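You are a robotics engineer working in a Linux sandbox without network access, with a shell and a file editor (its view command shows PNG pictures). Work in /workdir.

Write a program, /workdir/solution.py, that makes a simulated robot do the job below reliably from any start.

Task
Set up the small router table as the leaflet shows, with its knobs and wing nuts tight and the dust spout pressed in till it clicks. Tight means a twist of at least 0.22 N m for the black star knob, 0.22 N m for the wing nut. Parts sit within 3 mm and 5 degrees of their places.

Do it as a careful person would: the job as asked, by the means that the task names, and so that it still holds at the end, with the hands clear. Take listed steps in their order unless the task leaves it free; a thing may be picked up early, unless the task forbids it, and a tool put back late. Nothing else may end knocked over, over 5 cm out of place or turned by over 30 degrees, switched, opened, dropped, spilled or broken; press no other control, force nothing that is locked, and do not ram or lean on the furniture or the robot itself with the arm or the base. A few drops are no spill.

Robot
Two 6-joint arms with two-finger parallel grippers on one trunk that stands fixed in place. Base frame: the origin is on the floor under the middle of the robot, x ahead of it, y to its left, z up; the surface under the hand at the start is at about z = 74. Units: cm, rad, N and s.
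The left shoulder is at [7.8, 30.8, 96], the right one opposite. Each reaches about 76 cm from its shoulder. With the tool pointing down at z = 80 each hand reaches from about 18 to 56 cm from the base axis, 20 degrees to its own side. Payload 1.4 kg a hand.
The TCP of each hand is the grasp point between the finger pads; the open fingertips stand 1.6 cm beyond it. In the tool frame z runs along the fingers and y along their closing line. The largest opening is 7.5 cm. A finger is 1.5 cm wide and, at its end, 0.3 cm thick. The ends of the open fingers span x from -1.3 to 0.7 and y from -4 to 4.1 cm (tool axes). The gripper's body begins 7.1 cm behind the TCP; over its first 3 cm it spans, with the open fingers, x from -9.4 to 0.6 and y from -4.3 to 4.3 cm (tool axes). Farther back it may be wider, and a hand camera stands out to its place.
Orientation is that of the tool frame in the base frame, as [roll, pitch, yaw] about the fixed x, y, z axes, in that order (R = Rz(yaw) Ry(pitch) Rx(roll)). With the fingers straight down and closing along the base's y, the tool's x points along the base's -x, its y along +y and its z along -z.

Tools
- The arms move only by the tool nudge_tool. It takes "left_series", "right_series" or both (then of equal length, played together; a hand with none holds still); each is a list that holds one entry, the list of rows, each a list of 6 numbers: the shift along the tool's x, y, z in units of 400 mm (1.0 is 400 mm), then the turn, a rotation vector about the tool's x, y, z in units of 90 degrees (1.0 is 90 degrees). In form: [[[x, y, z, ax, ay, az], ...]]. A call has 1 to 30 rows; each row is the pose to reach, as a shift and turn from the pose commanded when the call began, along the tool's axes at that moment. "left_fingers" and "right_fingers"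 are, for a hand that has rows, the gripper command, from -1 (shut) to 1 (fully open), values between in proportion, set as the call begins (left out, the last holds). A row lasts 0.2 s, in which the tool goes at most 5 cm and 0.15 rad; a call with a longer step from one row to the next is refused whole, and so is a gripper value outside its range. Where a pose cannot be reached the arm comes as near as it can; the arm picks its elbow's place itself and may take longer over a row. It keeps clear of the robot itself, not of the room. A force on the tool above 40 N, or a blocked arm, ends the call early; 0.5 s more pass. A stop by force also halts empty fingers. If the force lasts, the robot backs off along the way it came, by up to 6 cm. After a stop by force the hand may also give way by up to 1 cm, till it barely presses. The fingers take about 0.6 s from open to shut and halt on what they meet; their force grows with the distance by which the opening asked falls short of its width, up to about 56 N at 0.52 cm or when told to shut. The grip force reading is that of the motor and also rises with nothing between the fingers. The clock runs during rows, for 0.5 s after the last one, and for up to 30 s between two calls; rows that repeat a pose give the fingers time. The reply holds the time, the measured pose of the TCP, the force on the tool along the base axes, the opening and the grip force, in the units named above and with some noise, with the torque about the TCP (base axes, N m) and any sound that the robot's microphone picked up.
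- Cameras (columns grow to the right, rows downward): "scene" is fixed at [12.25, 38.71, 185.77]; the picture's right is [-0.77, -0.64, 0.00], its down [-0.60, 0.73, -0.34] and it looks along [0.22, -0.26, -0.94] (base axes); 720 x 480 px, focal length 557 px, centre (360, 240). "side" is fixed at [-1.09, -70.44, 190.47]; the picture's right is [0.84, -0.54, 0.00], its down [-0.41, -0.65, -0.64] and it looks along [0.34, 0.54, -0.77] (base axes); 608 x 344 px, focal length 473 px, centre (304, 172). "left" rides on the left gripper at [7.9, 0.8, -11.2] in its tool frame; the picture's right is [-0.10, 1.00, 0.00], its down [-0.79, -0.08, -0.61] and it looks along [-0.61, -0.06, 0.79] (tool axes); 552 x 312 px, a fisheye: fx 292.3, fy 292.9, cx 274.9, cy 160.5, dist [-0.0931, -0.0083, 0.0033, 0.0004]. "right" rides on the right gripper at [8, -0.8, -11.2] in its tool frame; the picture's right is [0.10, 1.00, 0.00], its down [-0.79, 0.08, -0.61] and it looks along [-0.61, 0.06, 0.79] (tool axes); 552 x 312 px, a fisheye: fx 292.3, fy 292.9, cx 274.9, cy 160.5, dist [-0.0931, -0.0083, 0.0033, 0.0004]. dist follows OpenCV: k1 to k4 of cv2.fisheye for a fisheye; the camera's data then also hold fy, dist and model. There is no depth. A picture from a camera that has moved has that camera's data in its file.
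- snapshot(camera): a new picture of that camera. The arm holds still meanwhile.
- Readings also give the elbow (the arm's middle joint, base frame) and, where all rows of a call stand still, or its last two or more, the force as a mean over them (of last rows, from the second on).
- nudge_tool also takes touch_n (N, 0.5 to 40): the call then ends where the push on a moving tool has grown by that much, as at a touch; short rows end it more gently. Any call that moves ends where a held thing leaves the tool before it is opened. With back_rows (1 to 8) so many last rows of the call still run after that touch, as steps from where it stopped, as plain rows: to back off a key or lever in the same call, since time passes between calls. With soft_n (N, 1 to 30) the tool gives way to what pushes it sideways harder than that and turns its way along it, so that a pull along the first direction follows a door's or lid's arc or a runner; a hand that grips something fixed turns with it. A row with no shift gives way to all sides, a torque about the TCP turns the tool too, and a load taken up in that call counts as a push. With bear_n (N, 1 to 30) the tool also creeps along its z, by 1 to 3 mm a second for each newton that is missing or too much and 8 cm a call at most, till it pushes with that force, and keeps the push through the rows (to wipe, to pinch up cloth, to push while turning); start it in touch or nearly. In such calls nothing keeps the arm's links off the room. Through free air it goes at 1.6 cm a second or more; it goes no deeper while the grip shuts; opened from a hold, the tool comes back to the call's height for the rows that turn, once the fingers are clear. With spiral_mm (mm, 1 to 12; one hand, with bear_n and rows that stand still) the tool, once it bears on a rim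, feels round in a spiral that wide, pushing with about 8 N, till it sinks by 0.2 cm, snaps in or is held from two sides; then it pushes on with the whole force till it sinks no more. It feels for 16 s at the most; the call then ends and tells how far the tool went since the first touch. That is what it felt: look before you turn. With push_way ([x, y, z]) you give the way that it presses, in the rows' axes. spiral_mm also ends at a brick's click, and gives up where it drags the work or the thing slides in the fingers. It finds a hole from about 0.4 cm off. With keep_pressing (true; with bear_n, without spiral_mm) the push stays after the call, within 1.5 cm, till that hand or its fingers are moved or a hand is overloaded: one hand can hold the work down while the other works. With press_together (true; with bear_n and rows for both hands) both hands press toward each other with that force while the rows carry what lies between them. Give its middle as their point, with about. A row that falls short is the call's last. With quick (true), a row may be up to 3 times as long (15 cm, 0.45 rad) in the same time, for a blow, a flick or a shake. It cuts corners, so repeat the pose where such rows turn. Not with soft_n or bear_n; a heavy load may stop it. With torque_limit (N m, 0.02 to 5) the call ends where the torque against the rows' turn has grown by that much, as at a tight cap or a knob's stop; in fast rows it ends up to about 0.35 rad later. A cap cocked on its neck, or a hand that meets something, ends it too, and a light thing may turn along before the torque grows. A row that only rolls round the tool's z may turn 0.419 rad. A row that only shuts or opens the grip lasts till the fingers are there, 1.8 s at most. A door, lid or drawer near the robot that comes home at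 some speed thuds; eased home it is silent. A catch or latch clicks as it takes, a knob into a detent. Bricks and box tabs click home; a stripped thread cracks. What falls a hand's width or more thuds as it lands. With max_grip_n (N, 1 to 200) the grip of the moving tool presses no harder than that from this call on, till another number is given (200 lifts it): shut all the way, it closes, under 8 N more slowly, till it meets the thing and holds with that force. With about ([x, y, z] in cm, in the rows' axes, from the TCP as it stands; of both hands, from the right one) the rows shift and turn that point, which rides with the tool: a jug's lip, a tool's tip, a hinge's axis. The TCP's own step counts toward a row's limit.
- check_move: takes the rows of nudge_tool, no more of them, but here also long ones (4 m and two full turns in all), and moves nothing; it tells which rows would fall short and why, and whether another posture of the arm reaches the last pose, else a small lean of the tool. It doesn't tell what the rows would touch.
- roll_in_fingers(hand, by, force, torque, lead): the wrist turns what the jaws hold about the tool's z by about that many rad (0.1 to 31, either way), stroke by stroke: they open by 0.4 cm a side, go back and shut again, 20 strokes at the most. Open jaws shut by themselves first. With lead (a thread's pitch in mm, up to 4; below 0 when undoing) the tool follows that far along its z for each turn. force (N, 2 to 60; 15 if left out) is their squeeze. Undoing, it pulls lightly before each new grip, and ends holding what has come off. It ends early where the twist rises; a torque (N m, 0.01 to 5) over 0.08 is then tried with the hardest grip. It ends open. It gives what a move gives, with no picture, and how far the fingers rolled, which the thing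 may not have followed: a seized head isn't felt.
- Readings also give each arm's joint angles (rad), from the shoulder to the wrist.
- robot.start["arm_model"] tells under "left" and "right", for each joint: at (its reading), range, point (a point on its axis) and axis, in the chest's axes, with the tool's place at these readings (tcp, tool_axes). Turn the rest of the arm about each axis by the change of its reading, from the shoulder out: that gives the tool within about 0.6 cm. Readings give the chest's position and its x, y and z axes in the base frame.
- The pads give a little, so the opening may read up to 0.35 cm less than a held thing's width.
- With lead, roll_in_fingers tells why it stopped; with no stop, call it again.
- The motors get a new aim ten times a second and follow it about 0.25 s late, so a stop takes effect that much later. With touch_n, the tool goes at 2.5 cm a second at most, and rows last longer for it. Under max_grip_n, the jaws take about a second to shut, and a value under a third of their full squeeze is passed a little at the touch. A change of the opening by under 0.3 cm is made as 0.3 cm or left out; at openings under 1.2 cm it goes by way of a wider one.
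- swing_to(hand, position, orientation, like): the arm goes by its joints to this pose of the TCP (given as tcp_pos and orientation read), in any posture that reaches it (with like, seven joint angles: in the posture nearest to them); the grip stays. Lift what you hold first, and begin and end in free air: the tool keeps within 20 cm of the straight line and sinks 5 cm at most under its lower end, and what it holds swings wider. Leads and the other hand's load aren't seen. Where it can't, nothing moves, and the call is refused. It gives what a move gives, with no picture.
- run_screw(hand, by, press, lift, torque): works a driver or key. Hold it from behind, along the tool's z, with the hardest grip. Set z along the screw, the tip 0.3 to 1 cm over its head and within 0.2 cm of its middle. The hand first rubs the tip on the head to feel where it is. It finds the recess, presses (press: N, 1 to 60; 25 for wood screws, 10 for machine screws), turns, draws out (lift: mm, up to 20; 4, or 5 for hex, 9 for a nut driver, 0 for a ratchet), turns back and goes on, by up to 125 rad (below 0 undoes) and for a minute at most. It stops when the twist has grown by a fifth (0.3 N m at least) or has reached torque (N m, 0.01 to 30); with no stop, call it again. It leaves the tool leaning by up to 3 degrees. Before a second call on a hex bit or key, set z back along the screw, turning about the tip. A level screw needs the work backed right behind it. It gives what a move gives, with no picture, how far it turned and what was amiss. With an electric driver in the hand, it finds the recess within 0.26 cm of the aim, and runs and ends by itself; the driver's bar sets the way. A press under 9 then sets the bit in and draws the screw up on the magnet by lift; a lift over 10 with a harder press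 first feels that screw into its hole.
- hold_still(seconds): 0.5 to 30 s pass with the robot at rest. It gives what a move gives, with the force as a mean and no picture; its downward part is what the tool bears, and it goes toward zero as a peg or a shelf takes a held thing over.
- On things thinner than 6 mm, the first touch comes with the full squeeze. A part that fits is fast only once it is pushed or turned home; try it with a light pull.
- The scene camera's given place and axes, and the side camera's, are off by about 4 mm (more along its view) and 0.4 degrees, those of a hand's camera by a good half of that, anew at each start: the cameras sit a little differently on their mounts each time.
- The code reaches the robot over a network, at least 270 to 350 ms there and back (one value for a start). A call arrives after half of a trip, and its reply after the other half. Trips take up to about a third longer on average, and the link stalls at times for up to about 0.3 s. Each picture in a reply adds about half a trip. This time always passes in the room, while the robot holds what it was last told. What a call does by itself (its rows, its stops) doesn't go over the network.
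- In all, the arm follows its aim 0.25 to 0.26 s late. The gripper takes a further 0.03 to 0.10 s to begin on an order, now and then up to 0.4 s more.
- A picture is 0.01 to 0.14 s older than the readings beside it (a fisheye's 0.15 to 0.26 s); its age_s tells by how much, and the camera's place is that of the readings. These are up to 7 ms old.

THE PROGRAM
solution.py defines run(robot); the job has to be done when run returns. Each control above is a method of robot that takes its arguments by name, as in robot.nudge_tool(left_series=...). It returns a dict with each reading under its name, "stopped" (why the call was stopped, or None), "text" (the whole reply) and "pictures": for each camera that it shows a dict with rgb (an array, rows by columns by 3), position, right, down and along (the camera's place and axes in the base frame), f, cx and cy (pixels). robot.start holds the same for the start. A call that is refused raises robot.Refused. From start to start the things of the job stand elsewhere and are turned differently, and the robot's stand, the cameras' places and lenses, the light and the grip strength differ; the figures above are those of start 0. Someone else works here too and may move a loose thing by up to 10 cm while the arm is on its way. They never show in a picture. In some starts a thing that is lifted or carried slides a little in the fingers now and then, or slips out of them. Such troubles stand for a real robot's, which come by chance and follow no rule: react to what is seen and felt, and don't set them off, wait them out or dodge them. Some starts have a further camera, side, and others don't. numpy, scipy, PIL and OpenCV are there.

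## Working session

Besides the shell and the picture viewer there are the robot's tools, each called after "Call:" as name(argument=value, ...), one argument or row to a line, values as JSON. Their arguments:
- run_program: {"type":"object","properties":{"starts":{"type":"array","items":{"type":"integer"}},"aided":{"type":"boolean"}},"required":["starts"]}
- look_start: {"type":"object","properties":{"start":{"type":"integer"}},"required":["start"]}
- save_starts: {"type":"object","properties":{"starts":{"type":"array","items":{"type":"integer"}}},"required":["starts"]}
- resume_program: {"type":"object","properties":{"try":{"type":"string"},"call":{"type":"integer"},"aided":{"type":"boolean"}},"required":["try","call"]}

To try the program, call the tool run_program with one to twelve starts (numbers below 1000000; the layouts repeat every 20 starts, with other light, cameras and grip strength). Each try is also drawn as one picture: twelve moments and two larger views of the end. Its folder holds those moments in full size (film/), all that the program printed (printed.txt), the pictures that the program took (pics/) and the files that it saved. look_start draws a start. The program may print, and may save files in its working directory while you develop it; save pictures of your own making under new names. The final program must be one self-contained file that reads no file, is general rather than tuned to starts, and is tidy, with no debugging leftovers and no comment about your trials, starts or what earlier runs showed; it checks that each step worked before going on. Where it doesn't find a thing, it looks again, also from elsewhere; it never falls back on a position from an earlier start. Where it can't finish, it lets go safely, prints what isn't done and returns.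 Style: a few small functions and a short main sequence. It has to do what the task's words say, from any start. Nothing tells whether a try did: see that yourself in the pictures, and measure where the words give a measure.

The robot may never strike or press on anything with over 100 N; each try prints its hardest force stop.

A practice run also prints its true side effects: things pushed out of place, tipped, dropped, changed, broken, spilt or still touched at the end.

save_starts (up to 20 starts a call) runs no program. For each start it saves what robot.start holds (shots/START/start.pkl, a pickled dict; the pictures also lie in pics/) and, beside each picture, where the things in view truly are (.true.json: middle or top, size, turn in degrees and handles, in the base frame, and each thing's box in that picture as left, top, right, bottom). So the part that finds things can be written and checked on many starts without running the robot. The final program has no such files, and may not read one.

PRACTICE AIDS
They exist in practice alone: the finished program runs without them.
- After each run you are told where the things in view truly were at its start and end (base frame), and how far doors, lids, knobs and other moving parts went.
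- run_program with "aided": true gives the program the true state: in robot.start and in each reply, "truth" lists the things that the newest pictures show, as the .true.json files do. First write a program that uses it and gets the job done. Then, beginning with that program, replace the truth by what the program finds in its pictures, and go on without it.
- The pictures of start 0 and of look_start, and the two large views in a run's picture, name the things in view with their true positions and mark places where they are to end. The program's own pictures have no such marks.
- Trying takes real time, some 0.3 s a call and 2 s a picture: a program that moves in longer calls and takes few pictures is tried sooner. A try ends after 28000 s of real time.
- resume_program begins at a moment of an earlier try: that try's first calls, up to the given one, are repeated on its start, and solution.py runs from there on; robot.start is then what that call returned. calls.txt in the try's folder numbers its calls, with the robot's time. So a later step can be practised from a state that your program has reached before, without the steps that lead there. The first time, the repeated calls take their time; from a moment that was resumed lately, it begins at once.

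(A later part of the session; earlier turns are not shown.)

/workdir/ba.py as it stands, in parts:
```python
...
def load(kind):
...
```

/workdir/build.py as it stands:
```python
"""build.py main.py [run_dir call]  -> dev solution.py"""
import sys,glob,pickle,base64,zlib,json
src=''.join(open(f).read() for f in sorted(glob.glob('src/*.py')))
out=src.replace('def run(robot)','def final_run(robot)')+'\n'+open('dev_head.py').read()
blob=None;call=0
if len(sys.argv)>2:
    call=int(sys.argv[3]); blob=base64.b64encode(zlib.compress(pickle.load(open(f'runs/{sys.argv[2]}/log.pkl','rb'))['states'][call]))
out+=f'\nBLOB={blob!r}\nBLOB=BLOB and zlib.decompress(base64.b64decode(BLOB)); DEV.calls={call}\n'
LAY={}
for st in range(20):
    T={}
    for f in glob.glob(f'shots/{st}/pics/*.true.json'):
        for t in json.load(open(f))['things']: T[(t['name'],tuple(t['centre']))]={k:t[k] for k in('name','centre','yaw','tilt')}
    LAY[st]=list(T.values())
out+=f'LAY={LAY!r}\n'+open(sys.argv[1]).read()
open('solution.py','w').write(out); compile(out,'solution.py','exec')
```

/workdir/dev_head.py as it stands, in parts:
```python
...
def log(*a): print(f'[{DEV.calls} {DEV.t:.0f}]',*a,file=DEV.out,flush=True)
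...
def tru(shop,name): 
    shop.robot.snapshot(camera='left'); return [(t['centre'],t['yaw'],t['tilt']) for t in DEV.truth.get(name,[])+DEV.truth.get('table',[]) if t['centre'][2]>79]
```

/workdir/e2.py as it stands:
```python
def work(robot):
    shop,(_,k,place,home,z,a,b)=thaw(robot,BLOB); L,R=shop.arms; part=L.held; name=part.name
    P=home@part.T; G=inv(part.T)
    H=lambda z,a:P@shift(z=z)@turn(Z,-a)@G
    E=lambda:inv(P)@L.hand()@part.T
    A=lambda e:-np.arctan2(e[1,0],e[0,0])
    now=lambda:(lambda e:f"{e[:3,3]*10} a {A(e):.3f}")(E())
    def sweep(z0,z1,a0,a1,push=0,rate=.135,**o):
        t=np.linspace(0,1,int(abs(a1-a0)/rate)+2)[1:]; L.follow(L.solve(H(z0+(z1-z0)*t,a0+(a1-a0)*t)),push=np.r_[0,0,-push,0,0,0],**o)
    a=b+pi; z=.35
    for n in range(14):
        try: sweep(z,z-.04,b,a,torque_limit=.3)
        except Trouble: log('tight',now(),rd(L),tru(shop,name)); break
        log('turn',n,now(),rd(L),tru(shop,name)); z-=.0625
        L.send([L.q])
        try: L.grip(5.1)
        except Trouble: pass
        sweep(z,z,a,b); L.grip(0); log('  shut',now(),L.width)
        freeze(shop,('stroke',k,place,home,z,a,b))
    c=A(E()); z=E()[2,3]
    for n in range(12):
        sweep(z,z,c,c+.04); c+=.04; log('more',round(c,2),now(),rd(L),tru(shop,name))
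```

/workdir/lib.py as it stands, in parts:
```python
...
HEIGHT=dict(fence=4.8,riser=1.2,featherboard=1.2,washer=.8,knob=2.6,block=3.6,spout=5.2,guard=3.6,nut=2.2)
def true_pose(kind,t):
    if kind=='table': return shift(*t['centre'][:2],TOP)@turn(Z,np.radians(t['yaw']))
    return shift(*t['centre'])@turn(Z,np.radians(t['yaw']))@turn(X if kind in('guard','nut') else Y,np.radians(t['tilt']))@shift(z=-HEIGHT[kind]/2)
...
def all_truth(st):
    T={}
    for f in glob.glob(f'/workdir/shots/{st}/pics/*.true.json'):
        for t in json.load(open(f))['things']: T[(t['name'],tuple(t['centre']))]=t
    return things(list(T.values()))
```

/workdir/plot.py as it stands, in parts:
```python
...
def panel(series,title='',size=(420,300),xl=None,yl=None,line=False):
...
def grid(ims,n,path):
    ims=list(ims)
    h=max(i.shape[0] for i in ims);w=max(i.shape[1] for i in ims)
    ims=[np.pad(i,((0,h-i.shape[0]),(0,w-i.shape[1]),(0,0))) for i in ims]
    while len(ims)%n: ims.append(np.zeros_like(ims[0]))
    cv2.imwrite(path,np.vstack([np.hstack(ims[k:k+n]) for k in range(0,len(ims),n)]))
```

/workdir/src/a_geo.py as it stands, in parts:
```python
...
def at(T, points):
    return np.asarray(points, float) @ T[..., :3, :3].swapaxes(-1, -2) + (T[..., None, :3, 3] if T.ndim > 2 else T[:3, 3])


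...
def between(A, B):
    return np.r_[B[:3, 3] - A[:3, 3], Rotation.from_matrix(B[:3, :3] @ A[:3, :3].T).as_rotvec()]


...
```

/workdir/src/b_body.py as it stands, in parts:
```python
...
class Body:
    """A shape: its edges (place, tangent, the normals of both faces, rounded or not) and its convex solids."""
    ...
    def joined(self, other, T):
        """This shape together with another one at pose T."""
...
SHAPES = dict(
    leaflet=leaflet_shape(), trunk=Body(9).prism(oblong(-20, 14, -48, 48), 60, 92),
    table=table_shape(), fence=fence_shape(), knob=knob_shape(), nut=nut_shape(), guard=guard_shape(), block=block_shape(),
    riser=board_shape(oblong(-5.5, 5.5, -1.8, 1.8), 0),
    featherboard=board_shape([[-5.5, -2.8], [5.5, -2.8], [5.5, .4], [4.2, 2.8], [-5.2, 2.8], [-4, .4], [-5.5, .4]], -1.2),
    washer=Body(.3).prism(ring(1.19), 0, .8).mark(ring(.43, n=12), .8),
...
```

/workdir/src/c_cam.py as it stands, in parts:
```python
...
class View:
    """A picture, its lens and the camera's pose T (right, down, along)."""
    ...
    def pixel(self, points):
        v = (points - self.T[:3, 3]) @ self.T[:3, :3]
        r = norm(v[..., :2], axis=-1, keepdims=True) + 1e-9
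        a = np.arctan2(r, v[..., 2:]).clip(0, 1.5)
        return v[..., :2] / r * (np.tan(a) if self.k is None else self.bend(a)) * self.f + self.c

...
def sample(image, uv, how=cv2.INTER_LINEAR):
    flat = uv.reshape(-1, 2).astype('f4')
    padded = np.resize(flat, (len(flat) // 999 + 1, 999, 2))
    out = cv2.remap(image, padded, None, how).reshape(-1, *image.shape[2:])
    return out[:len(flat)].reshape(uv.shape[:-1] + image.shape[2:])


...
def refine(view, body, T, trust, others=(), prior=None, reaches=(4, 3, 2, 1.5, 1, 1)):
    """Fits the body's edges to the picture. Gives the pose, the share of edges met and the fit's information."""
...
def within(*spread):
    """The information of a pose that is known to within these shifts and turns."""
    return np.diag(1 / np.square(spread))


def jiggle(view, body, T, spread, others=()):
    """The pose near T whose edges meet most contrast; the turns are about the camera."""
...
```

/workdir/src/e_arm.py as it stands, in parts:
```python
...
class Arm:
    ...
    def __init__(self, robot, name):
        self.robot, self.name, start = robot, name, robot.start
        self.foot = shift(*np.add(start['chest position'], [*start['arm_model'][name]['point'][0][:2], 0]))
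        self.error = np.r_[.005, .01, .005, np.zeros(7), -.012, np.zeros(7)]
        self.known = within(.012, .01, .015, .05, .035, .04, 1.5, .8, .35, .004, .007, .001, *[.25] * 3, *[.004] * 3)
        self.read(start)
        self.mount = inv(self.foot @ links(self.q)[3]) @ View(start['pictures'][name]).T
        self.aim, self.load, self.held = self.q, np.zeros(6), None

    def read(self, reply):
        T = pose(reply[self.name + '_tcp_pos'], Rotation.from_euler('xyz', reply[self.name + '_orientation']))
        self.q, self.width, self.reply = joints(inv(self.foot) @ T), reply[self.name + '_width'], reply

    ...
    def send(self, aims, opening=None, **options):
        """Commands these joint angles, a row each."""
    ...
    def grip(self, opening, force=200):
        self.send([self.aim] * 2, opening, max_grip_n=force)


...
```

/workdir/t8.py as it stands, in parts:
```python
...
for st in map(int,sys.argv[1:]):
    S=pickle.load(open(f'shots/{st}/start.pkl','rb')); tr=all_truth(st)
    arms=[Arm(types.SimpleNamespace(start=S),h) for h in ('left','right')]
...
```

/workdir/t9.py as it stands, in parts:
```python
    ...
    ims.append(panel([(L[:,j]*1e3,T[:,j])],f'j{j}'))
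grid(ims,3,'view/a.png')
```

```bash
cd /workdir && grep -v "follow\|learn\|travel\|STATE\|shut" runs/019_start1/log.txt | sed 's/array//g; s/np.float64//g' | cut -c1-300
```

```text
[179 407] turn 0 [-0.1   0.88  4.98] a 0.437 F [5.9, -2.3, 1.3] M [0.04, 0.15, 0.04] w 3.51 lag [  1.94 -35.31  18.14 -23.58   6.82  24.49] [([48.4, 12.6, 85.7], 131.0, 0), ([40.2, 22.8, 79.6], -84.0, 0)]
[185 425] turn 1 [0.25 0.61 3.27] a 0.439 F [6.5, -2.2, 1.2] M [0.27, 0.4, 0.07] w 3.51 lag [  3.37 -34.76  12.54 -17.8    8.68  23.94] [([48.4, 12.6, 85.7], -50.0, 0), ([40.2, 22.8, 79.6], -84.0, 0)]
[191 443] turn 2 [-0.01  0.77  1.32] a 0.428 F [1.9, -1.5, 0.1] M [-0.08, -0.43, 0.08] w 3.51 lag [  4.47 -42.3   19.9  -21.53  12.19  36.06] [([48.4, 12.6, 85.6], 131.0, 0), ([40.2, 22.8, 79.6], -84.0, 0)]
[197 461] turn 3 [0.35 0.1  1.56] a 0.443 F [6.1, -2.5, 0.8] M [0.31, 0.37, 0.11] w 3.51 lag [  2.88 -40.31  20.99 -27.22   5.97  19.36] [([48.4, 12.6, 85.5], -50.0, 0), ([40.2, 22.8, 79.6], -84.0, 0)]
[202 474] STOP {'stopped': 'stopped in row 5 (left hand): the torque grew by the amount asked; the commanded pose is now the measured one', 'stopped in row 5 (left hand)': 'the torque grew by the amount asked; the commanded pose is now the measured one'} F [3.6, 0.3, 3.9] M [-0.54, -0.62, -0.03] w 3
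[204 475] tight [ 2.15 -0.71  1.02] a -2.500 F [-2.2, 1.4, -0.2] M [-0.25, -0.52, 0.07] w 3.51 lag [-0.25 -2.    3.33 -4.32 -0.3   7.76] [([48.4, 12.6, 85.5], -61.0, 0), ([40.2, 22.8, 79.6], -84.0, 0)]
[206 476] more -2.46 [ 1.42 -0.05  1.82] a -2.478 F [8.8, -4.7, 0.4] M [0.5, 0.69, 0.07] w 3.51 lag [ -0.15 -38.45  11.56 -21.12 -20.43  34.71] [([48.4, 12.6, 85.5], -62.0, 0), ([40.2, 22.8, 79.6], -84.0, 0)]
[208 478] more -2.42 [ 2.02 -1.32  1.43] a -2.435 F [-2.0, 0.7, -0.2] M [0.4, 0.6, 0.09] w 3.51 lag [ -3.74  37.67 -34.8   31.28 -19.24  33.67] [([48.4, 12.6, 85.5], -64.0, 0), ([40.2, 22.8, 79.6], -84.0, 0)]
[210 480] more -2.38 [ 1.64 -0.85  1.28] a -2.396 F [-4.6, 0.2, 0.3] M [0.24, 0.57, 0.03] w 3.51 lag [  1.9   38.69 -36.76  33.66 -16.4   34.83] [([48.4, 12.6, 85.5], -67.0, 0), ([40.2, 22.8, 79.6], -84.0, 0)]
[212 482] more -2.34 [ 1.44 -0.66  1.31] a -2.352 F [-6.3, 0.5, 0.2] M [0.16, 0.06, 0.08] w 3.51 lag [  0.19  37.03 -34.02  32.4   -3.76  29.  ] [([48.4, 12.6, 85.5], -69.0, 0), ([40.2, 22.8, 79.6], -84.0, 0)]
[214 483] more -2.3 [ 2.26 -0.97  1.32] a -2.301 F [-8.0, 2.5, 0.2] M [-0.21, -0.47, 0.06] w 3.51 lag [ -2.35  30.11 -20.75  23.69 -17.28  22.02] [([48.4, 12.6, 85.5], -72.0, 0), ([40.2, 22.8, 79.6], -84.0, 0)]
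[216 485] more -2.26 [ 0.93 -0.29  1.58] a -2.280 F [-5.3, -1.2, 0.5] M [0.22, 0.11, 0.06] w 3.51 lag [  5.51  34.06 -27.23  26.82  -2.04  35.82] [([48.4, 12.6, 85.5], -74.0, 0), ([40.2, 22.8, 79.6], -84.0, 0)]
[218 487] more -2.22 [ 1.63 -0.74  1.42] a -2.229 F [-7.6, 1.2, -0.5] M [-0.07, 0.01, 0.11] w 3.51 lag [ -4.24  30.61 -21.33  23.27 -18.3   27.07] [([48.4, 12.6, 85.5], -77.0, 0), ([40.2, 22.8, 79.6], -84.0, 0)]
[220 488] more -2.18 [ 0.84 -0.44  1.16] a -2.185 F [-6.5, 1.5, 0.0] M [-0.05, 0.03, 0.09] w 3.51 lag [  0.54  30.46 -21.99  24.06 -17.97  22.34] [([48.4, 12.6, 85.5], -79.0, 0), ([40.2, 22.8, 79.6], -84.0, 0)]
[222 490] more -2.14 [ 1.77 -1.17  1.41] a -2.146 F [-7.4, 2.3, -0.1] M [0.03, -0.01, 0.06] w 3.51 lag [ -3.69  32.96 -25.66  25.5  -18.57  25.58] [([48.4, 12.6, 85.5], -81.0, 0), ([40.2, 22.8, 79.6], -84.0, 0)]
[224 492] more -2.1 [ 0.83 -0.77  1.35] a -2.107 F [-6.7, 1.8, 1.0] M [-0.07, 0.08, 0.07] w 3.51 lag [  0.4   31.23 -22.72  23.26 -18.69  24.15] [([48.4, 12.6, 85.5], -83.0, 0), ([40.2, 22.8, 79.6], -84.0, 0)]
[226 493] more -2.06 [ 1.73 -0.95  1.17] a -2.060 F [-8.0, 2.3, 0.1] M [0.02, -0.39, 0.08] w 3.51 lag [ -3.28  25.21 -12.09  17.19 -17.76  19.96] [([48.4, 12.6, 85.5], -86.0, 0), ([40.2, 22.8, 79.6], -84.0, 0)]
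[228 495] more -2.02 [ 0.7  -0.45  0.47] a -2.030 F [-1.0, -0.8, 0.2] M [0.14, 0.4, 0.07] w 3.51 lag [  0.1   -4.07  -6.89 -20.18 -17.81  26.82] [([48.4, 12.6, 85.5], -88.0, 0), ([40.2, 22.8, 79.6], -84.0, 0)]
[228 495] END real 201 cpu 1
```

```bash
cd /workdir && grep STATE runs/019_start1/log.txt | tail -1; python3 - <<'E'
s=open('/workdir/e2.py').read()
i=s.index("    a=b+pi")
s=s[:i]+'''    c=b; z=.05; over=0
    for n in range(70):
        if c>.3: L.send([L.q]); L.grip(5.1); sweep(z,z,c,c-pi); c-=pi; L.grip(0); log('regrip')
        d=.06 if n>5 else .11; sweep(z,z,c,c+d); c+=d; lag=(L.aim-L.q)[5]
        log('more',round(c,2),now(),L.reply['left_moment'][2],round(lag*1e3),L.width,tru(shop,name) if lag>.04 else '')
        over+=lag>.05
        if over>8: break
'''
open('/workdir/e2.py','w').write(s)
E
python3 build.py e2.py 019_start1 201
```

```text
[201 472] STATE stroke
```

Call:
resume_program(
  try="019_start1",
  call=201,
  aided=true,
)

```text
start 1: the program ran to its end; ended at 516 s after 43 calls; force stops 0; side effects: rt knob1 is still touched; picture: runs/020_start1/film.png
truly, at the start (base frame, cm): small router table middle [40.1, 22.8, 79.6], turned -84.0 degrees; router fence middle [48.1, 49.9, 76.4], turned -4.0 degrees; orange bit guard middle [37.5, -5.2, 75.3], turned 0.0 degrees; red stop block middle [36.1, -15.1, 75.8], turned 18.0 degrees; wooden riser middle [34.2, 70.8, 74.6], turned 80.0 degrees; yellow featherboard middle [44.9, 60.7, 74.6], turned 8.0 degrees; thick white washer middle [56.2, 4.7, 74.4], turned -142.0 degrees; thick white washer middle [27.7, -11.3, 74.4], turned -96.0 degrees; black dust spout middle [58.4, 73.0, 75.9], turned -10.0 degrees; black star knob middle [42.7, -19.2,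 75.3], turned -57.0 degrees; wing nut middle [44.9, -5.2, 74.7], turned 139.0 degrees; black star knob middle [30.8, -23.3, 75.3], turned -96.0 degrees; wing nut middle [64.8, -8.5, 74.7], turned 108.0 degrees; router table leaflet middle [69.3, 22.0, 96.3], turned -90.0 degrees
truly, at the end (base frame, cm): small router table middle [40.2, 22.8, 79.6], turned -84.0 degrees; router fence middle [45.5, 23.4, 84.6], turned -84.0 degrees; orange bit guard middle [37.5, -5.2, 75.3], turned 0.0 degrees; red stop block middle [36.1, -15.1, 75.8], turned 18.0 degrees; wooden riser middle [34.2, 70.8, 74.6], turned 80.0 degrees; yellow featherboard middle [44.9, 60.7, 74.6], turned 8.0 degrees; thick white washer middle [46.3, 34.4, 83.8], turned -99.0 degrees; thick white washer middle [48.5, 12.6, 83.8], turned -56.0 degrees; black dust spout middle [58.4, 73.0, 75.9], turned -10.0 degrees; black star knob middle [42.7, -19.2, 75.3], turned -57.0 degrees; wing nut middle [44.9, -5.2, 74.7], turned 139.0 degrees; black star knob middle [48.4, 12.6, 85.5], turned -168.0 degrees; wing nut middle [64.8, -8.5, 74.7], turned 108.0 degrees; router table leaflet middle [69.2, 21.2, 96.3], turned -89.0 degrees
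```

```bash
cd /workdir && grep -v "follow\|learn\|travel\|STATE\|shut" runs/020_start1/log.txt | sed 's/array//g; s/np.float64//g' | cut -c1-300
```

```text
[202 473] more -2.58 [ 2.42 -1.2   1.31] a -2.580 0.03 18 3.51 
[203 475] more -2.47 [ 1.92 -0.97  1.31] a -2.486 0.09 32 3.51 
[204 476] more -2.36 [ 1.78 -0.98  1.33] a -2.369 0.05 25 3.51 
[205 477] more -2.25 [ 1.96 -1.08  1.29] a -2.265 0.07 32 3.51 
[206 478] more -2.14 [ 1.76 -0.92  1.23] a -2.153 0.1 30 3.51 
[207 480] more -2.03 [ 1.8  -1.08  1.26] a -2.038 0.05 25 3.51 
[208 481] more -1.97 [ 1.8  -1.19  1.36] a -1.973 0.11 20 3.51 
[209 482] more -1.91 [ 2.08 -0.72  1.27] a -1.917 0.07 24 3.51 
[210 483] more -1.85 [ 1.94 -0.58  1.2 ] a -1.858 0.04 24 3.51 
[211 484] more -1.79 [ 1.63 -0.82  1.12] a -1.799 0.08 25 3.51 
[212 486] more -1.73 [ 1.67 -0.89  1.  ] a -1.739 0.06 25 3.51 
[213 487] more -1.67 [ 1.48 -1.02  0.99] a -1.679 0.06 25 3.51 
[214 488] more -1.61 [ 1.72 -0.5   1.41] a -1.617 0.1 24 3.51 
[215 489] more -1.55 [ 1.6  -0.49  1.36] a -1.560 0.09 26 3.51 
[216 490] more -1.49 [ 1.6  -0.72  0.49] a -1.505 0.09 31 3.51 
[217 492] more -1.43 [ 1.53 -0.61  1.14] a -1.448 0.11 33 3.51 
[218 493] more -1.37 [ 1.52 -0.59  1.18] a -1.387 0.18 32 3.51 
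[219 494] more -1.31 [ 1.47 -0.6   1.12] a -1.329 0.19 34 3.51 
[220 495] more -1.25 [ 1.35 -0.61  1.29] a -1.272 0.25 36 3.51 
[222 497] more -1.19 [ 1.39 -0.58  1.25] a -1.219 0.25 43 3.51 [([48.4, 12.6, 85.5], -134.0, 0), ([40.2, 22.8, 79.6], -84.0, 0)]
[224 498] more -1.13 [ 1.36 -0.56  1.31] a -1.160 0.3 44 3.51 [([48.4, 12.6, 85.5], -138.0, 0), ([40.2, 22.8, 79.6], -84.0, 0)]
[226 500] more -1.07 [ 1.24 -0.41  1.07] a -1.106 0.38 49 3.51 [([48.4, 12.6, 85.5], -141.0, 0), ([40.2, 22.8, 79.6], -84.0, 0)]
[228 502] more -1.01 [ 0.93 -1.03  0.52] a -1.057 0.37 60 3.51 [([48.4, 12.6, 85.5], -144.0, 0), ([40.2, 22.8, 79.6], -84.0, 0)]
[230 503] more -0.95 [ 1.31 -0.29  1.04] a -1.000 0.53 63 3.51 [([48.4, 12.6, 85.5], -147.0, 0), ([40.2, 22.8, 79.6], -84.0, 0)]
[232 505] more -0.89 [ 0.99 -0.64  1.24] a -0.945 0.55 67 3.51 [([48.4, 12.6, 85.5], -150.0, 0), ([40.2, 22.8, 79.6], -84.0, 0)]
[234 506] more -0.83 [ 1.17 -0.2   1.18] a -0.893 0.6 75 3.51 [([48.4, 12.6, 85.5], -153.0, 0), ([40.2, 22.8, 79.6], -84.0, 0)]
[236 508] more -0.77 [ 1.14 -0.04  1.15] a -0.849 0.64 90 3.51 [([48.4, 12.6, 85.5], -155.0, 0), ([40.2, 22.8, 79.6], -84.0, 0)]
[238 510] more -0.71 [ 1.1  -0.14  1.15] a -0.785 0.8 86 3.51 [([48.4, 12.6, 85.5], -159.0, 0), ([40.2, 22.8, 79.6], -84.0, 0)]
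[240 512] more -0.65 [ 1.32 -0.19  1.15] a -0.738 0.82 99 3.51 [([48.4, 12.6, 85.5], -162.0, 0), ([40.2, 22.8, 79.6], -84.0, 0)]
[242 513] more -0.59 [ 1.27 -0.2   1.17] a -0.685 0.9 105 3.51 [([48.4, 12.6, 85.5], -165.0, 0), ([40.2, 22.8, 79.6], -84.0, 0)]
[244 515] more -0.53 [ 1.41 -0.21  1.09] a -0.633 0.93 113 3.51 [([48.4, 12.6, 85.5], -167.0, 0), ([40.2, 22.8, 79.6], -84.0, 0)]
[244 515] END real 124 cpu 1
```

```bash
cd /workdir; cat > t11.py <<'E'
from lib import *
ims=[]
for st in range(20):
    S=pickle.load(open(f'shots/{st}/start.pkl','rb')); v=View(S['pictures']['scene']); tr=all_truth(st)
    k=3.2; ys=np.arange(95,-42,-1/k); xs=np.arange(88,15,-1/k)
    P=np.stack(np.broadcast_arrays(xs[:,None],ys[None],75.),-1)
    im=np.ascontiguousarray(sample(v.rgb,v.pixel(P))[:,:,::-1].astype('u1'))
    f=lambda p:(int((95-p[1])*k),int((88-p[0])*k))
    for n,ts in tr.items():
        for t in ts:
            if n in HEIGHT or n=='table':
                for c in SHAPES[n].corners[:2]:
                    cv2.polylines(im,[cv2.convexHull(np.array([f(p) for p in at(true_pose(n,t),c)]))],True,(255,0,255) if n!='table' else (255,255,0),1)
    for y in (30,-30):
        for r in (50,64): cv2.circle(im,f((6,y)),int(r*k),(255,255,255) if r==50 else (0,200,255),1)
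    cv2.putText(im,str(st),(3,15),0,.55,(0,255,255),2); ims.append(im)
grid(ims[:12],3,'view/a.png'); grid(ims[12:],3,'view/b.png')
E
python3 t11.py
```

```text
(no output)
```

View /workdir/view/a.png

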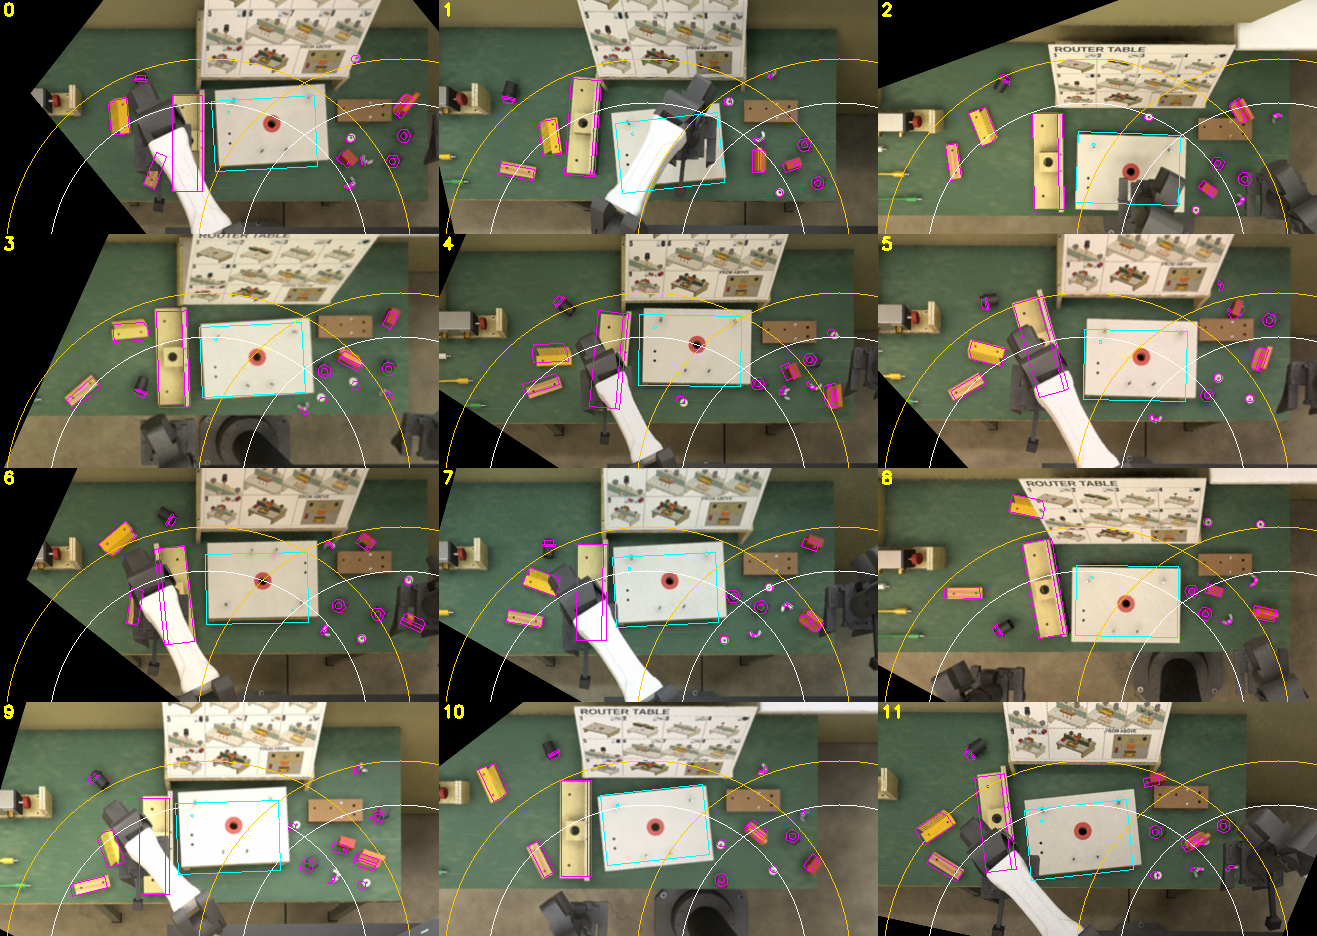

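View /workdir/view/b.png

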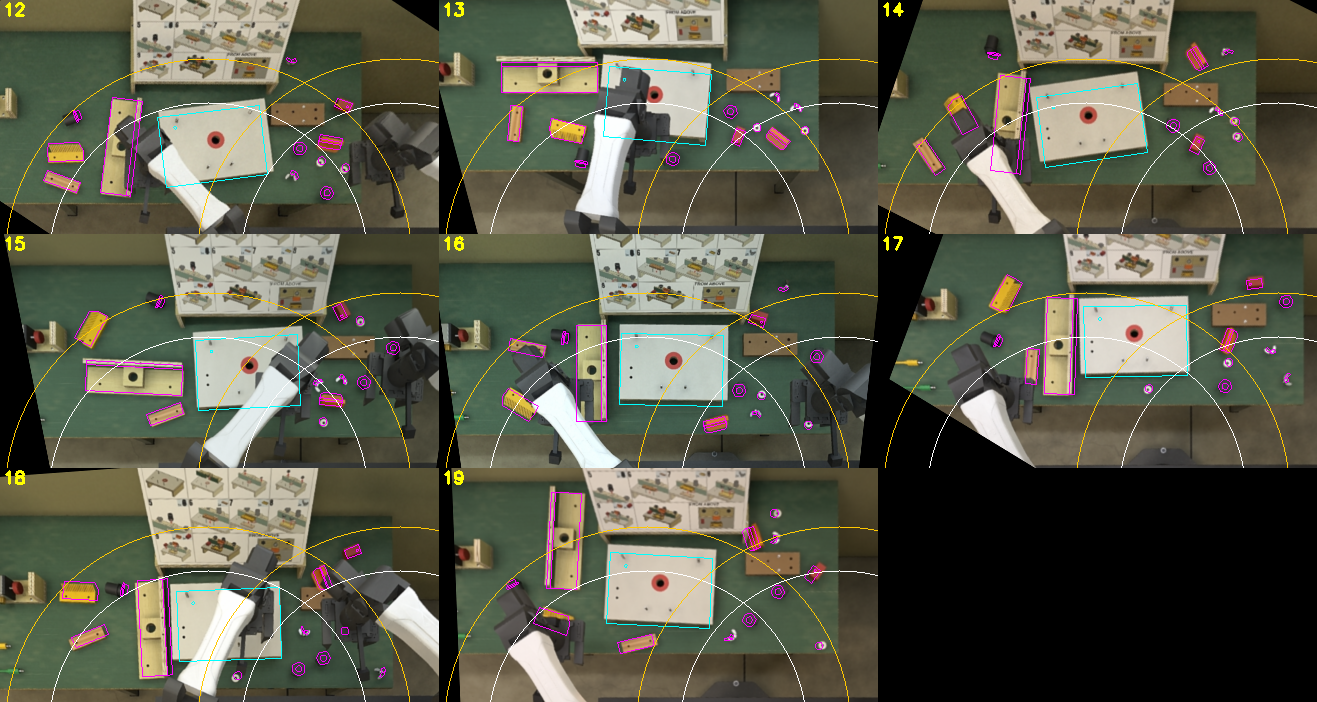

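```bash
cd /workdir && cat > t12.py <<'E'
from lib import *
import collections
sz=collections.defaultdict(collections.Counter); 
for st in range(20):
    tr=all_truth(st); out=[]
    for n,ts in tr.items():
        for t in ts:
            if n in HEIGHT or n=='table': sz[n][(tuple(t['size']),t['tilt'],t['centre'][2])]+=1
            if n in HEIGHT:
                c=t['centre']; rl,rr=np.hypot(c[0]-6,c[1]-30),np.hypot(c[0]-6,c[1]+30); b=np.degrees(np.arctan2(c[1]-(30 if rl<rr else -30),c[0]-6))
                if min(rl,rr)>61: out.append(f"{n}{'L' if rl<rr else 'R'} {min(rl,rr):.1f} yaw{(t['yaw']-b+180)%360-180:.0f}")
    t=tr['table'][0]; T=true_pose('table',t); r=norm(at(T,[[11,7.15,0],[-11,7.15,0],[0,5.25,0]])[:,:2]-[6,30],axis=1)
    print(st,t['centre'][:2],t['yaw'],r.round(0),'|',', '.join(out), '| n',sum(len(ts) for n,ts in tr.items() if n in HEIGHT))
for n in sz: print(n,dict(sz[n]))
E
python3 t12.py
```

```text
0 [46.2, 12.2] -87.0 [56. 47. 49.] | washerR 65.0 yaw-130 | n 12
1 [40.1, 22.8] -84.0 [46. 40. 40.] | spoutL 67.8 yaw-49, nutR 62.6 yaw88 | n 12
2 [35.3, 16.8] -92.0 [44. 37. 37.] | spoutL 61.6 yaw123 | n 12
3 [48.6, 16.2] -87.0 [56. 49. 50.] |  | n 12
4 [51.5, 16.6] -91.0 [58. 53. 53.] | spoutL 65.4 yaw-152 | n 12
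5 [46.9, 14.6] -91.0 [55. 48. 49.] | spoutL 67.4 yaw-106, nutR 68.6 yaw-147 | n 12
6 [50.3, 14.7] 91.0 [37. 46. 42.] | featherboardL 66.0 yaw105, spoutL 67.7 yaw46, nutR 61.8 yaw-103 | n 12
7 [49.9, 24.1] -87.0 [54. 51. 49.] | spoutL 64.3 yaw151 | n 12
8 [46.4, 17.2] -91.0 [53. 48. 47.] | featherboardL 72.4 yaw-116, washerR 64.6 yaw-59, washerR 68.7 yaw-73 | n 12
9 [45.7, 23.7] -88.0 [50. 47. 45.] | spoutL 66.6 yaw-169, nutR 61.9 yaw13 | n 12
10 [49.6, 27.5] -84.0 [53. 50. 49.] | featherboardL 74.4 yaw164, spoutL 73.3 yaw1, nutR 65.7 yaw138 | n 12
11 [44.8, 32.2] -84.0 [48. 47. 44.] | featherboardL 63.9 yaw-104, spoutL 75.1 yaw-79 | n 12
12 [42.3, 28.5] -83.0 [46. 43. 42.] | spoutL 62.0 yaw67, nutL 68.9 yaw139 | n 12
13 [55.0, 26.7] -95.0 [57. 58. 54.] | fenceL 65.3 yaw62 | n 12
14 [48.9, 28.2] -82.0 [53. 49. 48.] | guardR 68.3 yaw-169, spoutL 72.2 yaw-34, nutR 67.1 yaw-60 | n 12
15 [44.7, 17.5] -87.0 [52. 45. 46.] | featherboardL 64.3 yaw-64, spoutL 63.5 yaw52 | n 12
16 [45.5, 22.3] -91.0 [50. 47. 45.] | nutR 67.6 yaw121 | n 12
17 [54.5, 14.5] -89.0 [62. 56. 56.] | blockR 66.8 yaw179, featherboardL 67.9 yaw130 | n 12
18 [39.0, 23.4] -88.0 [44. 40. 39.] |  | n 12
19 [49.7, 26.0] -93.0 [53. 52. 49.] | fenceL 64.7 yaw153, guardR 65.9 yaw173, washerR 70.7 yaw-10, nutR 63.6 yaw173 | n 12
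table {((32.0, 22.0, 11.2), 0, 79.6): 20}
fence {((30.0, 9.4, 4.8), 0, 76.4): 20}
guard {((7.0, 4.0, 3.6), 21, 75.3): 18, ((7.0, 4.0, 3.6), 7, 76.1): 2}
block {((2.8, 4.8, 3.6), 0, 75.8): 18, ((2.8, 4.8, 3.6), 90, 75.4): 1, ((2.8, 4.8, 3.6), 46, 75.4): 1}
riser {((11.0, 3.6, 1.2), 0, 74.6): 20}
featherboard {((11.0, 5.6, 1.2), 0, 74.6): 20}
washer {((2.4, 2.3, 0.8), 0, 74.4): 40}
spout {((4.0, 4.0, 5.2), 94, 75.9): 20}
knob {((3.6, 4.2, 2.6), 0, 75.3): 40}
nut {((3.6, 1.4, 2.2), 90, 74.7): 40}
```

```bash
cd /workdir && cat > t13.py <<'E'
from lib import *
import collections
def sil(v,body,T):
    m=np.zeros(v.free.shape,'u1')
    for c in body.corners: cv2.fillConvexPoly(m,cv2.convexHull((v.pixel(at(T,c))*8).astype('i4')),1,8,3)
    return m
def bench(v):
    r,g,b=v.rgb.transpose(2,0,1); m=(g>1.15*r)&(g>1.08*b)&(g>35)&v.free
    return np.median(v.rgb[m],0),m
out=collections.defaultdict(list); cams={}
for st in range(20):
    S=pickle.load(open(f'shots/{st}/start.pkl','rb')); tr=all_truth(st)
    for c in ('scene','side'):
        if c not in S['pictures']: continue
        v=View(S['pictures'][c]); Tt=true_pose('table',tr['table'][0])
        # align the camera on all parts
        whole=Body(1)
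        for n in ('fence','table','featherboard','riser','washer','block','guard','knob'):
            for t in tr[n]: whole=whole.joined(SHAPES[n],inv(Tt)@true_pose(n,t))
        T=jiggle(v,whole,Tt,np.array([.4,.4,.6,.007,.007,.007])); T,share,_=refine(v,whole,T,within(1,1,1,.01,.01,.01))
        v.T=Tt@inv(T)@v.T; cams[st,c]=v.T; B,m=bench(v)
        print(st,c,round(share,2),between(Tt,T)*[1,1,1,1e3,1e3,1e3],B.round(),np.median(v.rgb[sil(v,SHAPES['table'],Tt)>0],0).round())
        F=np.log(v.rgb+8)-np.log(B+8)
        for n,ts in tr.items():
            if n not in HEIGHT and n!='table': continue
            for t in ts:
                s=sil(v,SHAPES[n],true_pose(n,t))
                if n!='nut': s=cv2.erode(s,np.ones((3,3)))
                if s.sum()>5: out[n].append(F[s>0])
        out['bench'].append(F[m][::50])
pickle.dump((dict(out),cams),open('colours.pkl','wb'))
E
python3 t13.py
```

```text
0 scene 0.73 [ 0.38 -0.13  0.21 -2.15 -4.41  2.28] [70. 87. 65.] [215. 205. 185.]
0 side 0.78 [ 0.32 -0.02  0.22 -0.65 -4.03  1.49] [71. 90. 69.] [215. 210. 192.]
1 scene 0.79 [ 0.68 -0.3  -0.43 -1.02  0.97 -6.15] [72. 93. 72.] [205. 201. 186.]
1 side 0.89 [-0.32 -0.15  0.06 -1.61  5.83  3.28] [75. 96. 74.] [215. 212. 194.]
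2 scene 0.83 [ 0.16  0.02 -0.14 -1.04 -3.52 -2.68] [ 86. 103.  73.] [220. 205. 176.]
2 side 0.84 [-0.07  0.26 -0.06 -1.07 -5.22  2.56] [102. 125.  86.] [249. 238. 202.]
3 scene 0.88 [1.26 0.55 0.02 5.81 1.25 3.54] [ 83. 102.  74.] [233. 227. 205.]
3 side 0.56 [ 0.08  0.25  0.23  1.02  3.13 -2.04] [68. 89. 67.] [82. 83. 74.]
4 scene 0.77 [-0.65 -0.8   0.09 -8.1   2.62  2.3 ] [69. 85. 62.] [210. 200. 178.]
4 side 0.74 [-0.13  0.79 -0.11  6.59 -3.59 -0.23] [67. 81. 60.] [209. 195. 172.]
5 scene 0.74 [-0.26  0.59  1.31 -3.56 -3.43 -6.29] [83. 99. 74.] [242. 223. 205.]
5 side 0.83 [ 0.67 -0.28  0.12 -3.24 -1.24 -0.05] [64. 79. 63.] [204. 195. 183.]
6 scene 0.6 [ 0.3  -0.18  0.02 -4.59 -5.18  5.38] [71. 87. 62.] [214. 202. 176.]
6 side 0.74 [ 0.06  0.73  0.13  2.05 -4.34 -0.57] [75. 90. 65.] [226. 207. 176.]
7 scene 0.7 [-0.05  0.05  0.31  0.21 -1.54  2.72] [74. 98. 79.] [220. 224. 214.]
7 side 0.81 [ 0.17 -0.42 -0.45 -4.91  2.17 -0.72] [78. 98. 78.] [239. 235. 222.]
8 scene 0.88 [ 0.08 -0.26 -0.86  0.75 -1.23  2.52] [78. 93. 67.] [235. 219. 193.]
8 side 0.62 [-0.16  0.61 -0.14  6.04  0.09  2.06] [64. 79. 58.] [206. 197. 177.]
9 scene 0.77 [ 0.49 -1.03  1.11 -4.54 -7.39  6.74] [106. 130. 100.] [254. 254. 253.]
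9 side 0.82 [-0.3   0.04  0.15  1.87 -1.13  0.68] [63. 79. 61.] [198. 192. 175.]
10 scene 0.92 [-0.3   0.49  0.65  4.13  8.3  -1.79] [ 85. 107.  86.] [233. 229. 220.]
10 side 0.86 [-0.42 -0.   -0.14 -0.52 -0.88  0.29] [64. 79. 59.] [191. 180. 162.]
11 scene 0.81 [ 0.17 -0.72  0.84 -5.54 -8.7  -9.35] [69. 85. 65.] [204. 195. 177.]
11 side 0.78 [-0.28  0.8   0.26  5.8   0.26  3.49] [66. 81. 60.] [207. 196. 176.]
12 scene 0.79 [-0.13  0.17 -0.83  3.02  4.23 -0.9 ] [69. 88. 66.] [204. 200. 179.]
12 side 0.91 [-0.09  0.39  0.32  3.86  3.88 -1.82] [62. 77. 58.] [195. 188. 171.]
13 scene 0.78 [ 0.33  0.06 -0.62 -1.7   0.97  0.64] [72. 93. 73.] [207. 205. 194.]
13 side 0.91 [ 0.37  0.08 -0.31 -1.39 -1.77  4.06] [ 91. 110.  84.] [247. 234. 213.]
14 scene 0.76 [ 0.49  0.75  0.58  3.4  -8.24 -1.57] [68. 83. 60.] [202. 190. 167.]
14 side 0.82 [-0.76  0.11 -0.09 -4.02 -1.65 -1.92] [61. 79. 59.] [187. 184. 166.]
15 scene 0.74 [-0.26 -0.2  -0.18 -2.86 -0.45  0.85] [64. 86. 67.] [197. 202. 189.]
15 side 0.84 [ 0.1   0.03  0.23 -3.57 -6.82  3.95] [ 88. 108.  83.] [239. 229. 218.]
16 scene 0.81 [ 0.7  -0.22 -0.57 -2.53 -1.81  3.9 ] [61. 86. 68.] [192. 203. 194.]
16 side 0.76 [-0.17  0.11  0.18  5.56 -2.35  3.75] [58. 75. 58.] [181. 179. 166.]
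17 scene 0.87 [-0.18  0.56  0.1   1.75 -3.08  2.94] [72. 91. 73.] [220. 214. 204.]
17 side 0.88 [-0.3  -0.08  0.07  0.86 -0.51 -1.4 ] [71. 90. 72.] [213. 209. 199.]
18 scene 0.72 [-0.64  0.8   0.22  5.68  8.61  2.18] [69. 87. 65.] [214. 208. 185.]
18 side 0.84 [-0.75 -0.28  0.21  0.88  9.85  6.71] [63. 76. 56.] [195. 181. 156.]
19 scene 0.83 [ 0.29 -0.88 -0.18 -7.03 -1.2   0.14] [72. 88. 67.] [213. 201. 184.]
19 side 0.81 [-0.5  -0.   -0.03 -2.78  1.9   1.85] [68. 88. 70.] [209. 208. 198.]
```

```bash
cd /workdir && cat > t14.py <<'E'
from lib import *
out,cams=pickle.load(open('colours.pkl','rb'))
ims=[]
rng=np.random.default_rng(0)
def pan(names,i,j,xl,yl):
    S=[]
    for n in names:
        F=np.vstack([f[rng.integers(0,len(f),25)] for f in out[n]]); G=np.c_[F[:,0]-F[:,1],F[:,2]-F[:,1],F[:,1]]
        S.append((G[:,i],G[:,j]))
    return panel(S,' '.join(names)+f' {"rbL"[i]}/{"rbL"[j]}',(640,420),xl,yl)
for names in (['bench','nut','knob','spout','washer','table'],['fence','riser','featherboard','guard','block']):
    ims+=[pan(names,0,1,(-.4,.6) if names[0]=='bench' else (-.4,1.6),(-.4,.6) if names[0]=='bench' else (-1.4,.6)),pan(names,0,2,(-.4,.6) if names[0]=='bench' else (-.4,1.6),(-1.5,1.3))]
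grid(ims,2,'view/a.png')
for n in out:
    F=np.vstack([f[rng.integers(0,len(f),50)] for f in out[n]]); G=np.c_[F[:,0]-F[:,1],F[:,2]-F[:,1],F[:,1]]
    print(n,np.percentile(G,[15,50,85],axis=0).T.round(2).tolist())
E
python3 t14.py
```

```text
table [[0.21, 0.24, 0.25], [0.13, 0.16, 0.2], [0.02, 0.78, 0.84]]
fence [[0.21, 0.28, 0.3], [-0.14, -0.08, 0.17], [-0.07, 0.65, 0.82]]
guard [[0.64, 0.76, 0.85], [-0.99, -0.49, -0.18], [-0.23, 0.07, 0.28]]
block [[0.78, 0.95, 1.06], [-0.03, 0.09, 0.13], [-0.77, -0.22, -0.08]]
riser [[0.39, 0.45, 0.48], [-0.23, -0.15, -0.09], [0.27, 0.51, 0.61]]
featherboard [[0.32, 0.41, 0.45], [-1.18, -0.85, -0.5], [0.35, 0.62, 0.73]]
washer [[0.2, 0.23, 0.25], [0.14, 0.17, 0.2], [0.24, 0.69, 0.86]]
spout [[0.15, 0.21, 0.24], [0.09, 0.17, 0.21], [-0.93, -0.56, -0.24]]
knob [[0.15, 0.21, 0.23], [0.13, 0.2, 0.23], [-0.61, -0.34, -0.23]]
nut [[0.13, 0.19, 0.22], [0.09, 0.17, 0.22], [-0.12, 0.31, 0.7]]
bench [[-0.02, 0.0, 0.03], [-0.03, -0.0, 0.02], [-0.2, 0.0, 0.12]]
```

View /workdir/view/a.png

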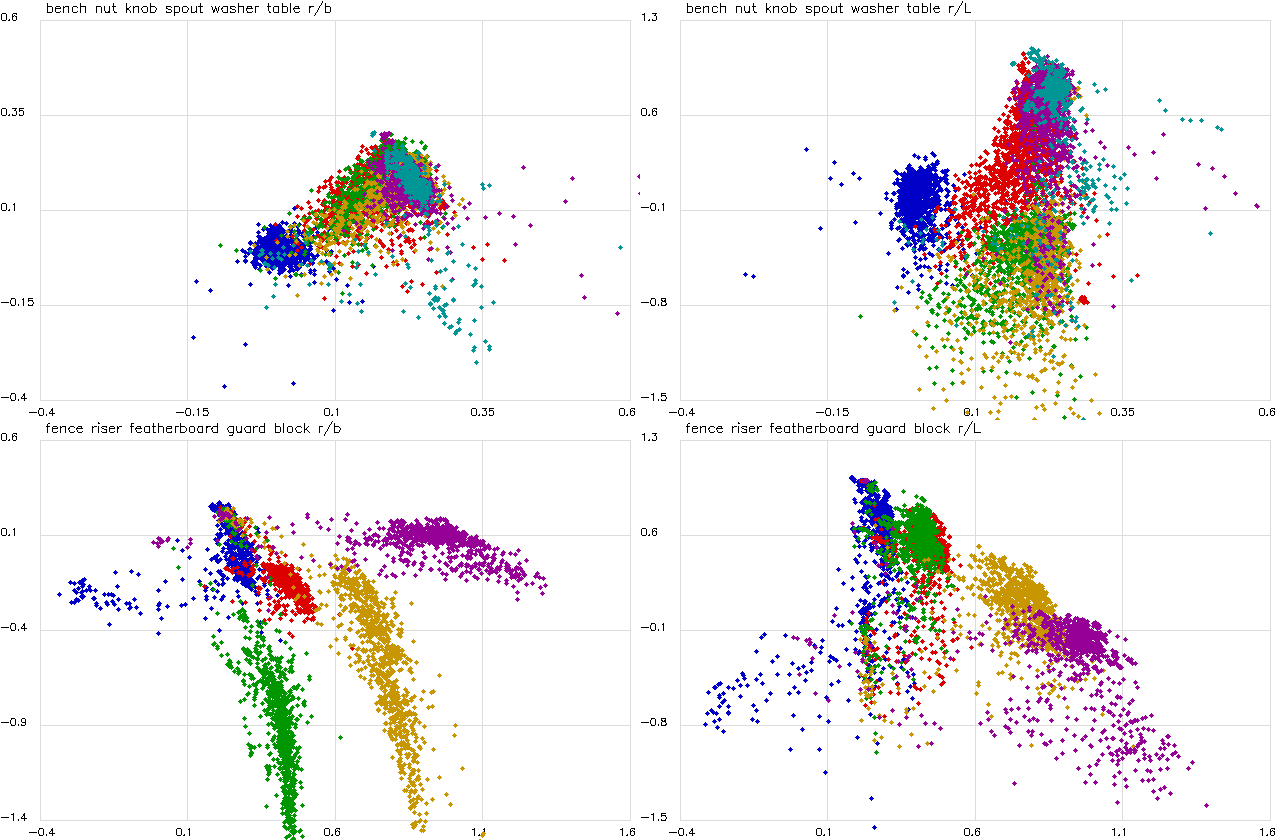

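```bash
cd /workdir && cat > t15.py <<'E'
from lib import *
out,cams=pickle.load(open('colours.pkl','rb'))
ims=[]
for st in (0,3,9,10,17,8):
    S=pickle.load(open(f'shots/{st}/start.pkl','rb')); v=View(S['pictures']['scene']); v.T=cams[st,'scene']; tr=all_truth(st); c=tr['table'][0]['centre']
    k=12; ys=np.arange(c[1]-14,c[1]-44,-1/k); xs=np.arange(68,44,-1/k)
    P=np.stack(np.broadcast_arrays(xs[:,None],ys[None],75.2),-1)
    im=sample(v.rgb,v.pixel(P)); r,g,b=v.rgb.transpose(2,0,1); B=np.median(v.rgb[(g>1.15*r)&(g>1.08*b)&(g>35)],0)
    F=np.log(im+8)-np.log(B+8); m=((F[...,0]-F[...,1]>.3)&(F[...,1]<.4)&(F[...,1]>-.1)).astype('u1'); n,l,s,_=cv2.connectedComponentsWithStats(m); i=1+s[1:,4].argmax()
    rr=cv2.minAreaRect(np.argwhere(l==i)[:,::-1].astype('f4')); f=np.median(F[l==i],0); print(st,c,np.array([68-rr[0][1]/k,c[1]-14-rr[0][0]/k]),np.array(rr[1])/k,rr[2],f[0]-f[1],f[2]-f[1],f[1])
    ims.append(im[:,:,::-1].astype('u1'))
grid(ims,3,'view/a.png')
E
python3 t15.py; ls runs/006_start1/pics | head -50 | tr '\n' ' '
```

```text
0 [46.2, 12.2, 79.6] [ 53.04 -18.43] [ 6.92 16.75] 90.0 0.44747424 -0.09858036 0.13005328
3 [48.6, 16.2, 79.6] [ 57.83 -13.47] [16.83  6.83] -0.0 0.41349506 -0.09143162 0.16702318
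9 [45.7, 23.7, 79.6] [52.96 -8.26] [ 6.75 16.75] 90.0 0.40953827 -0.097026825 0.16270351
10 [49.6, 27.5, 79.6] [57.79 -3.33] [16.67  6.75] 0.0 0.42886257 -0.11123109 0.10423541
17 [54.5, 14.5, 79.6] [ 62.96 -18.29] [ 6.92 16.92] 90.0 0.44791627 -0.118071795 0.1659112
8 [46.4, 17.2, 79.6] [ 57.75 -13.13] [ 6.83 16.83] 90.0 0.43681812 -0.10154438 0.09914684
000_left.json 000_left.png 000_right.json 000_right.png 000_scene.json 000_scene.png 000_side.json 000_side.png 009_left.json 009_left.png 014_left.json 014_left.png 019_left.json 019_left.png 024_left.json 024_left.png 029_left.json 029_left.png 034_left.json 034_left.png 039_left.json 039_left.png 044_left.json 044_left.png 049_left.json 049_left.png 055_left.json 055_left.png 061_left.json 061_left.png 067_left.json 067_left.png 073_left.json 073_left.png 079_left.json 079_left.png 083_left.json 083_left.png 087_left.json 087_left.png 093_left.json 093_left.png 097_left.json 097_left.png 101_left.json 101_left.png 107_left.json 107_left.png 111_left.json 111_left.png 
```

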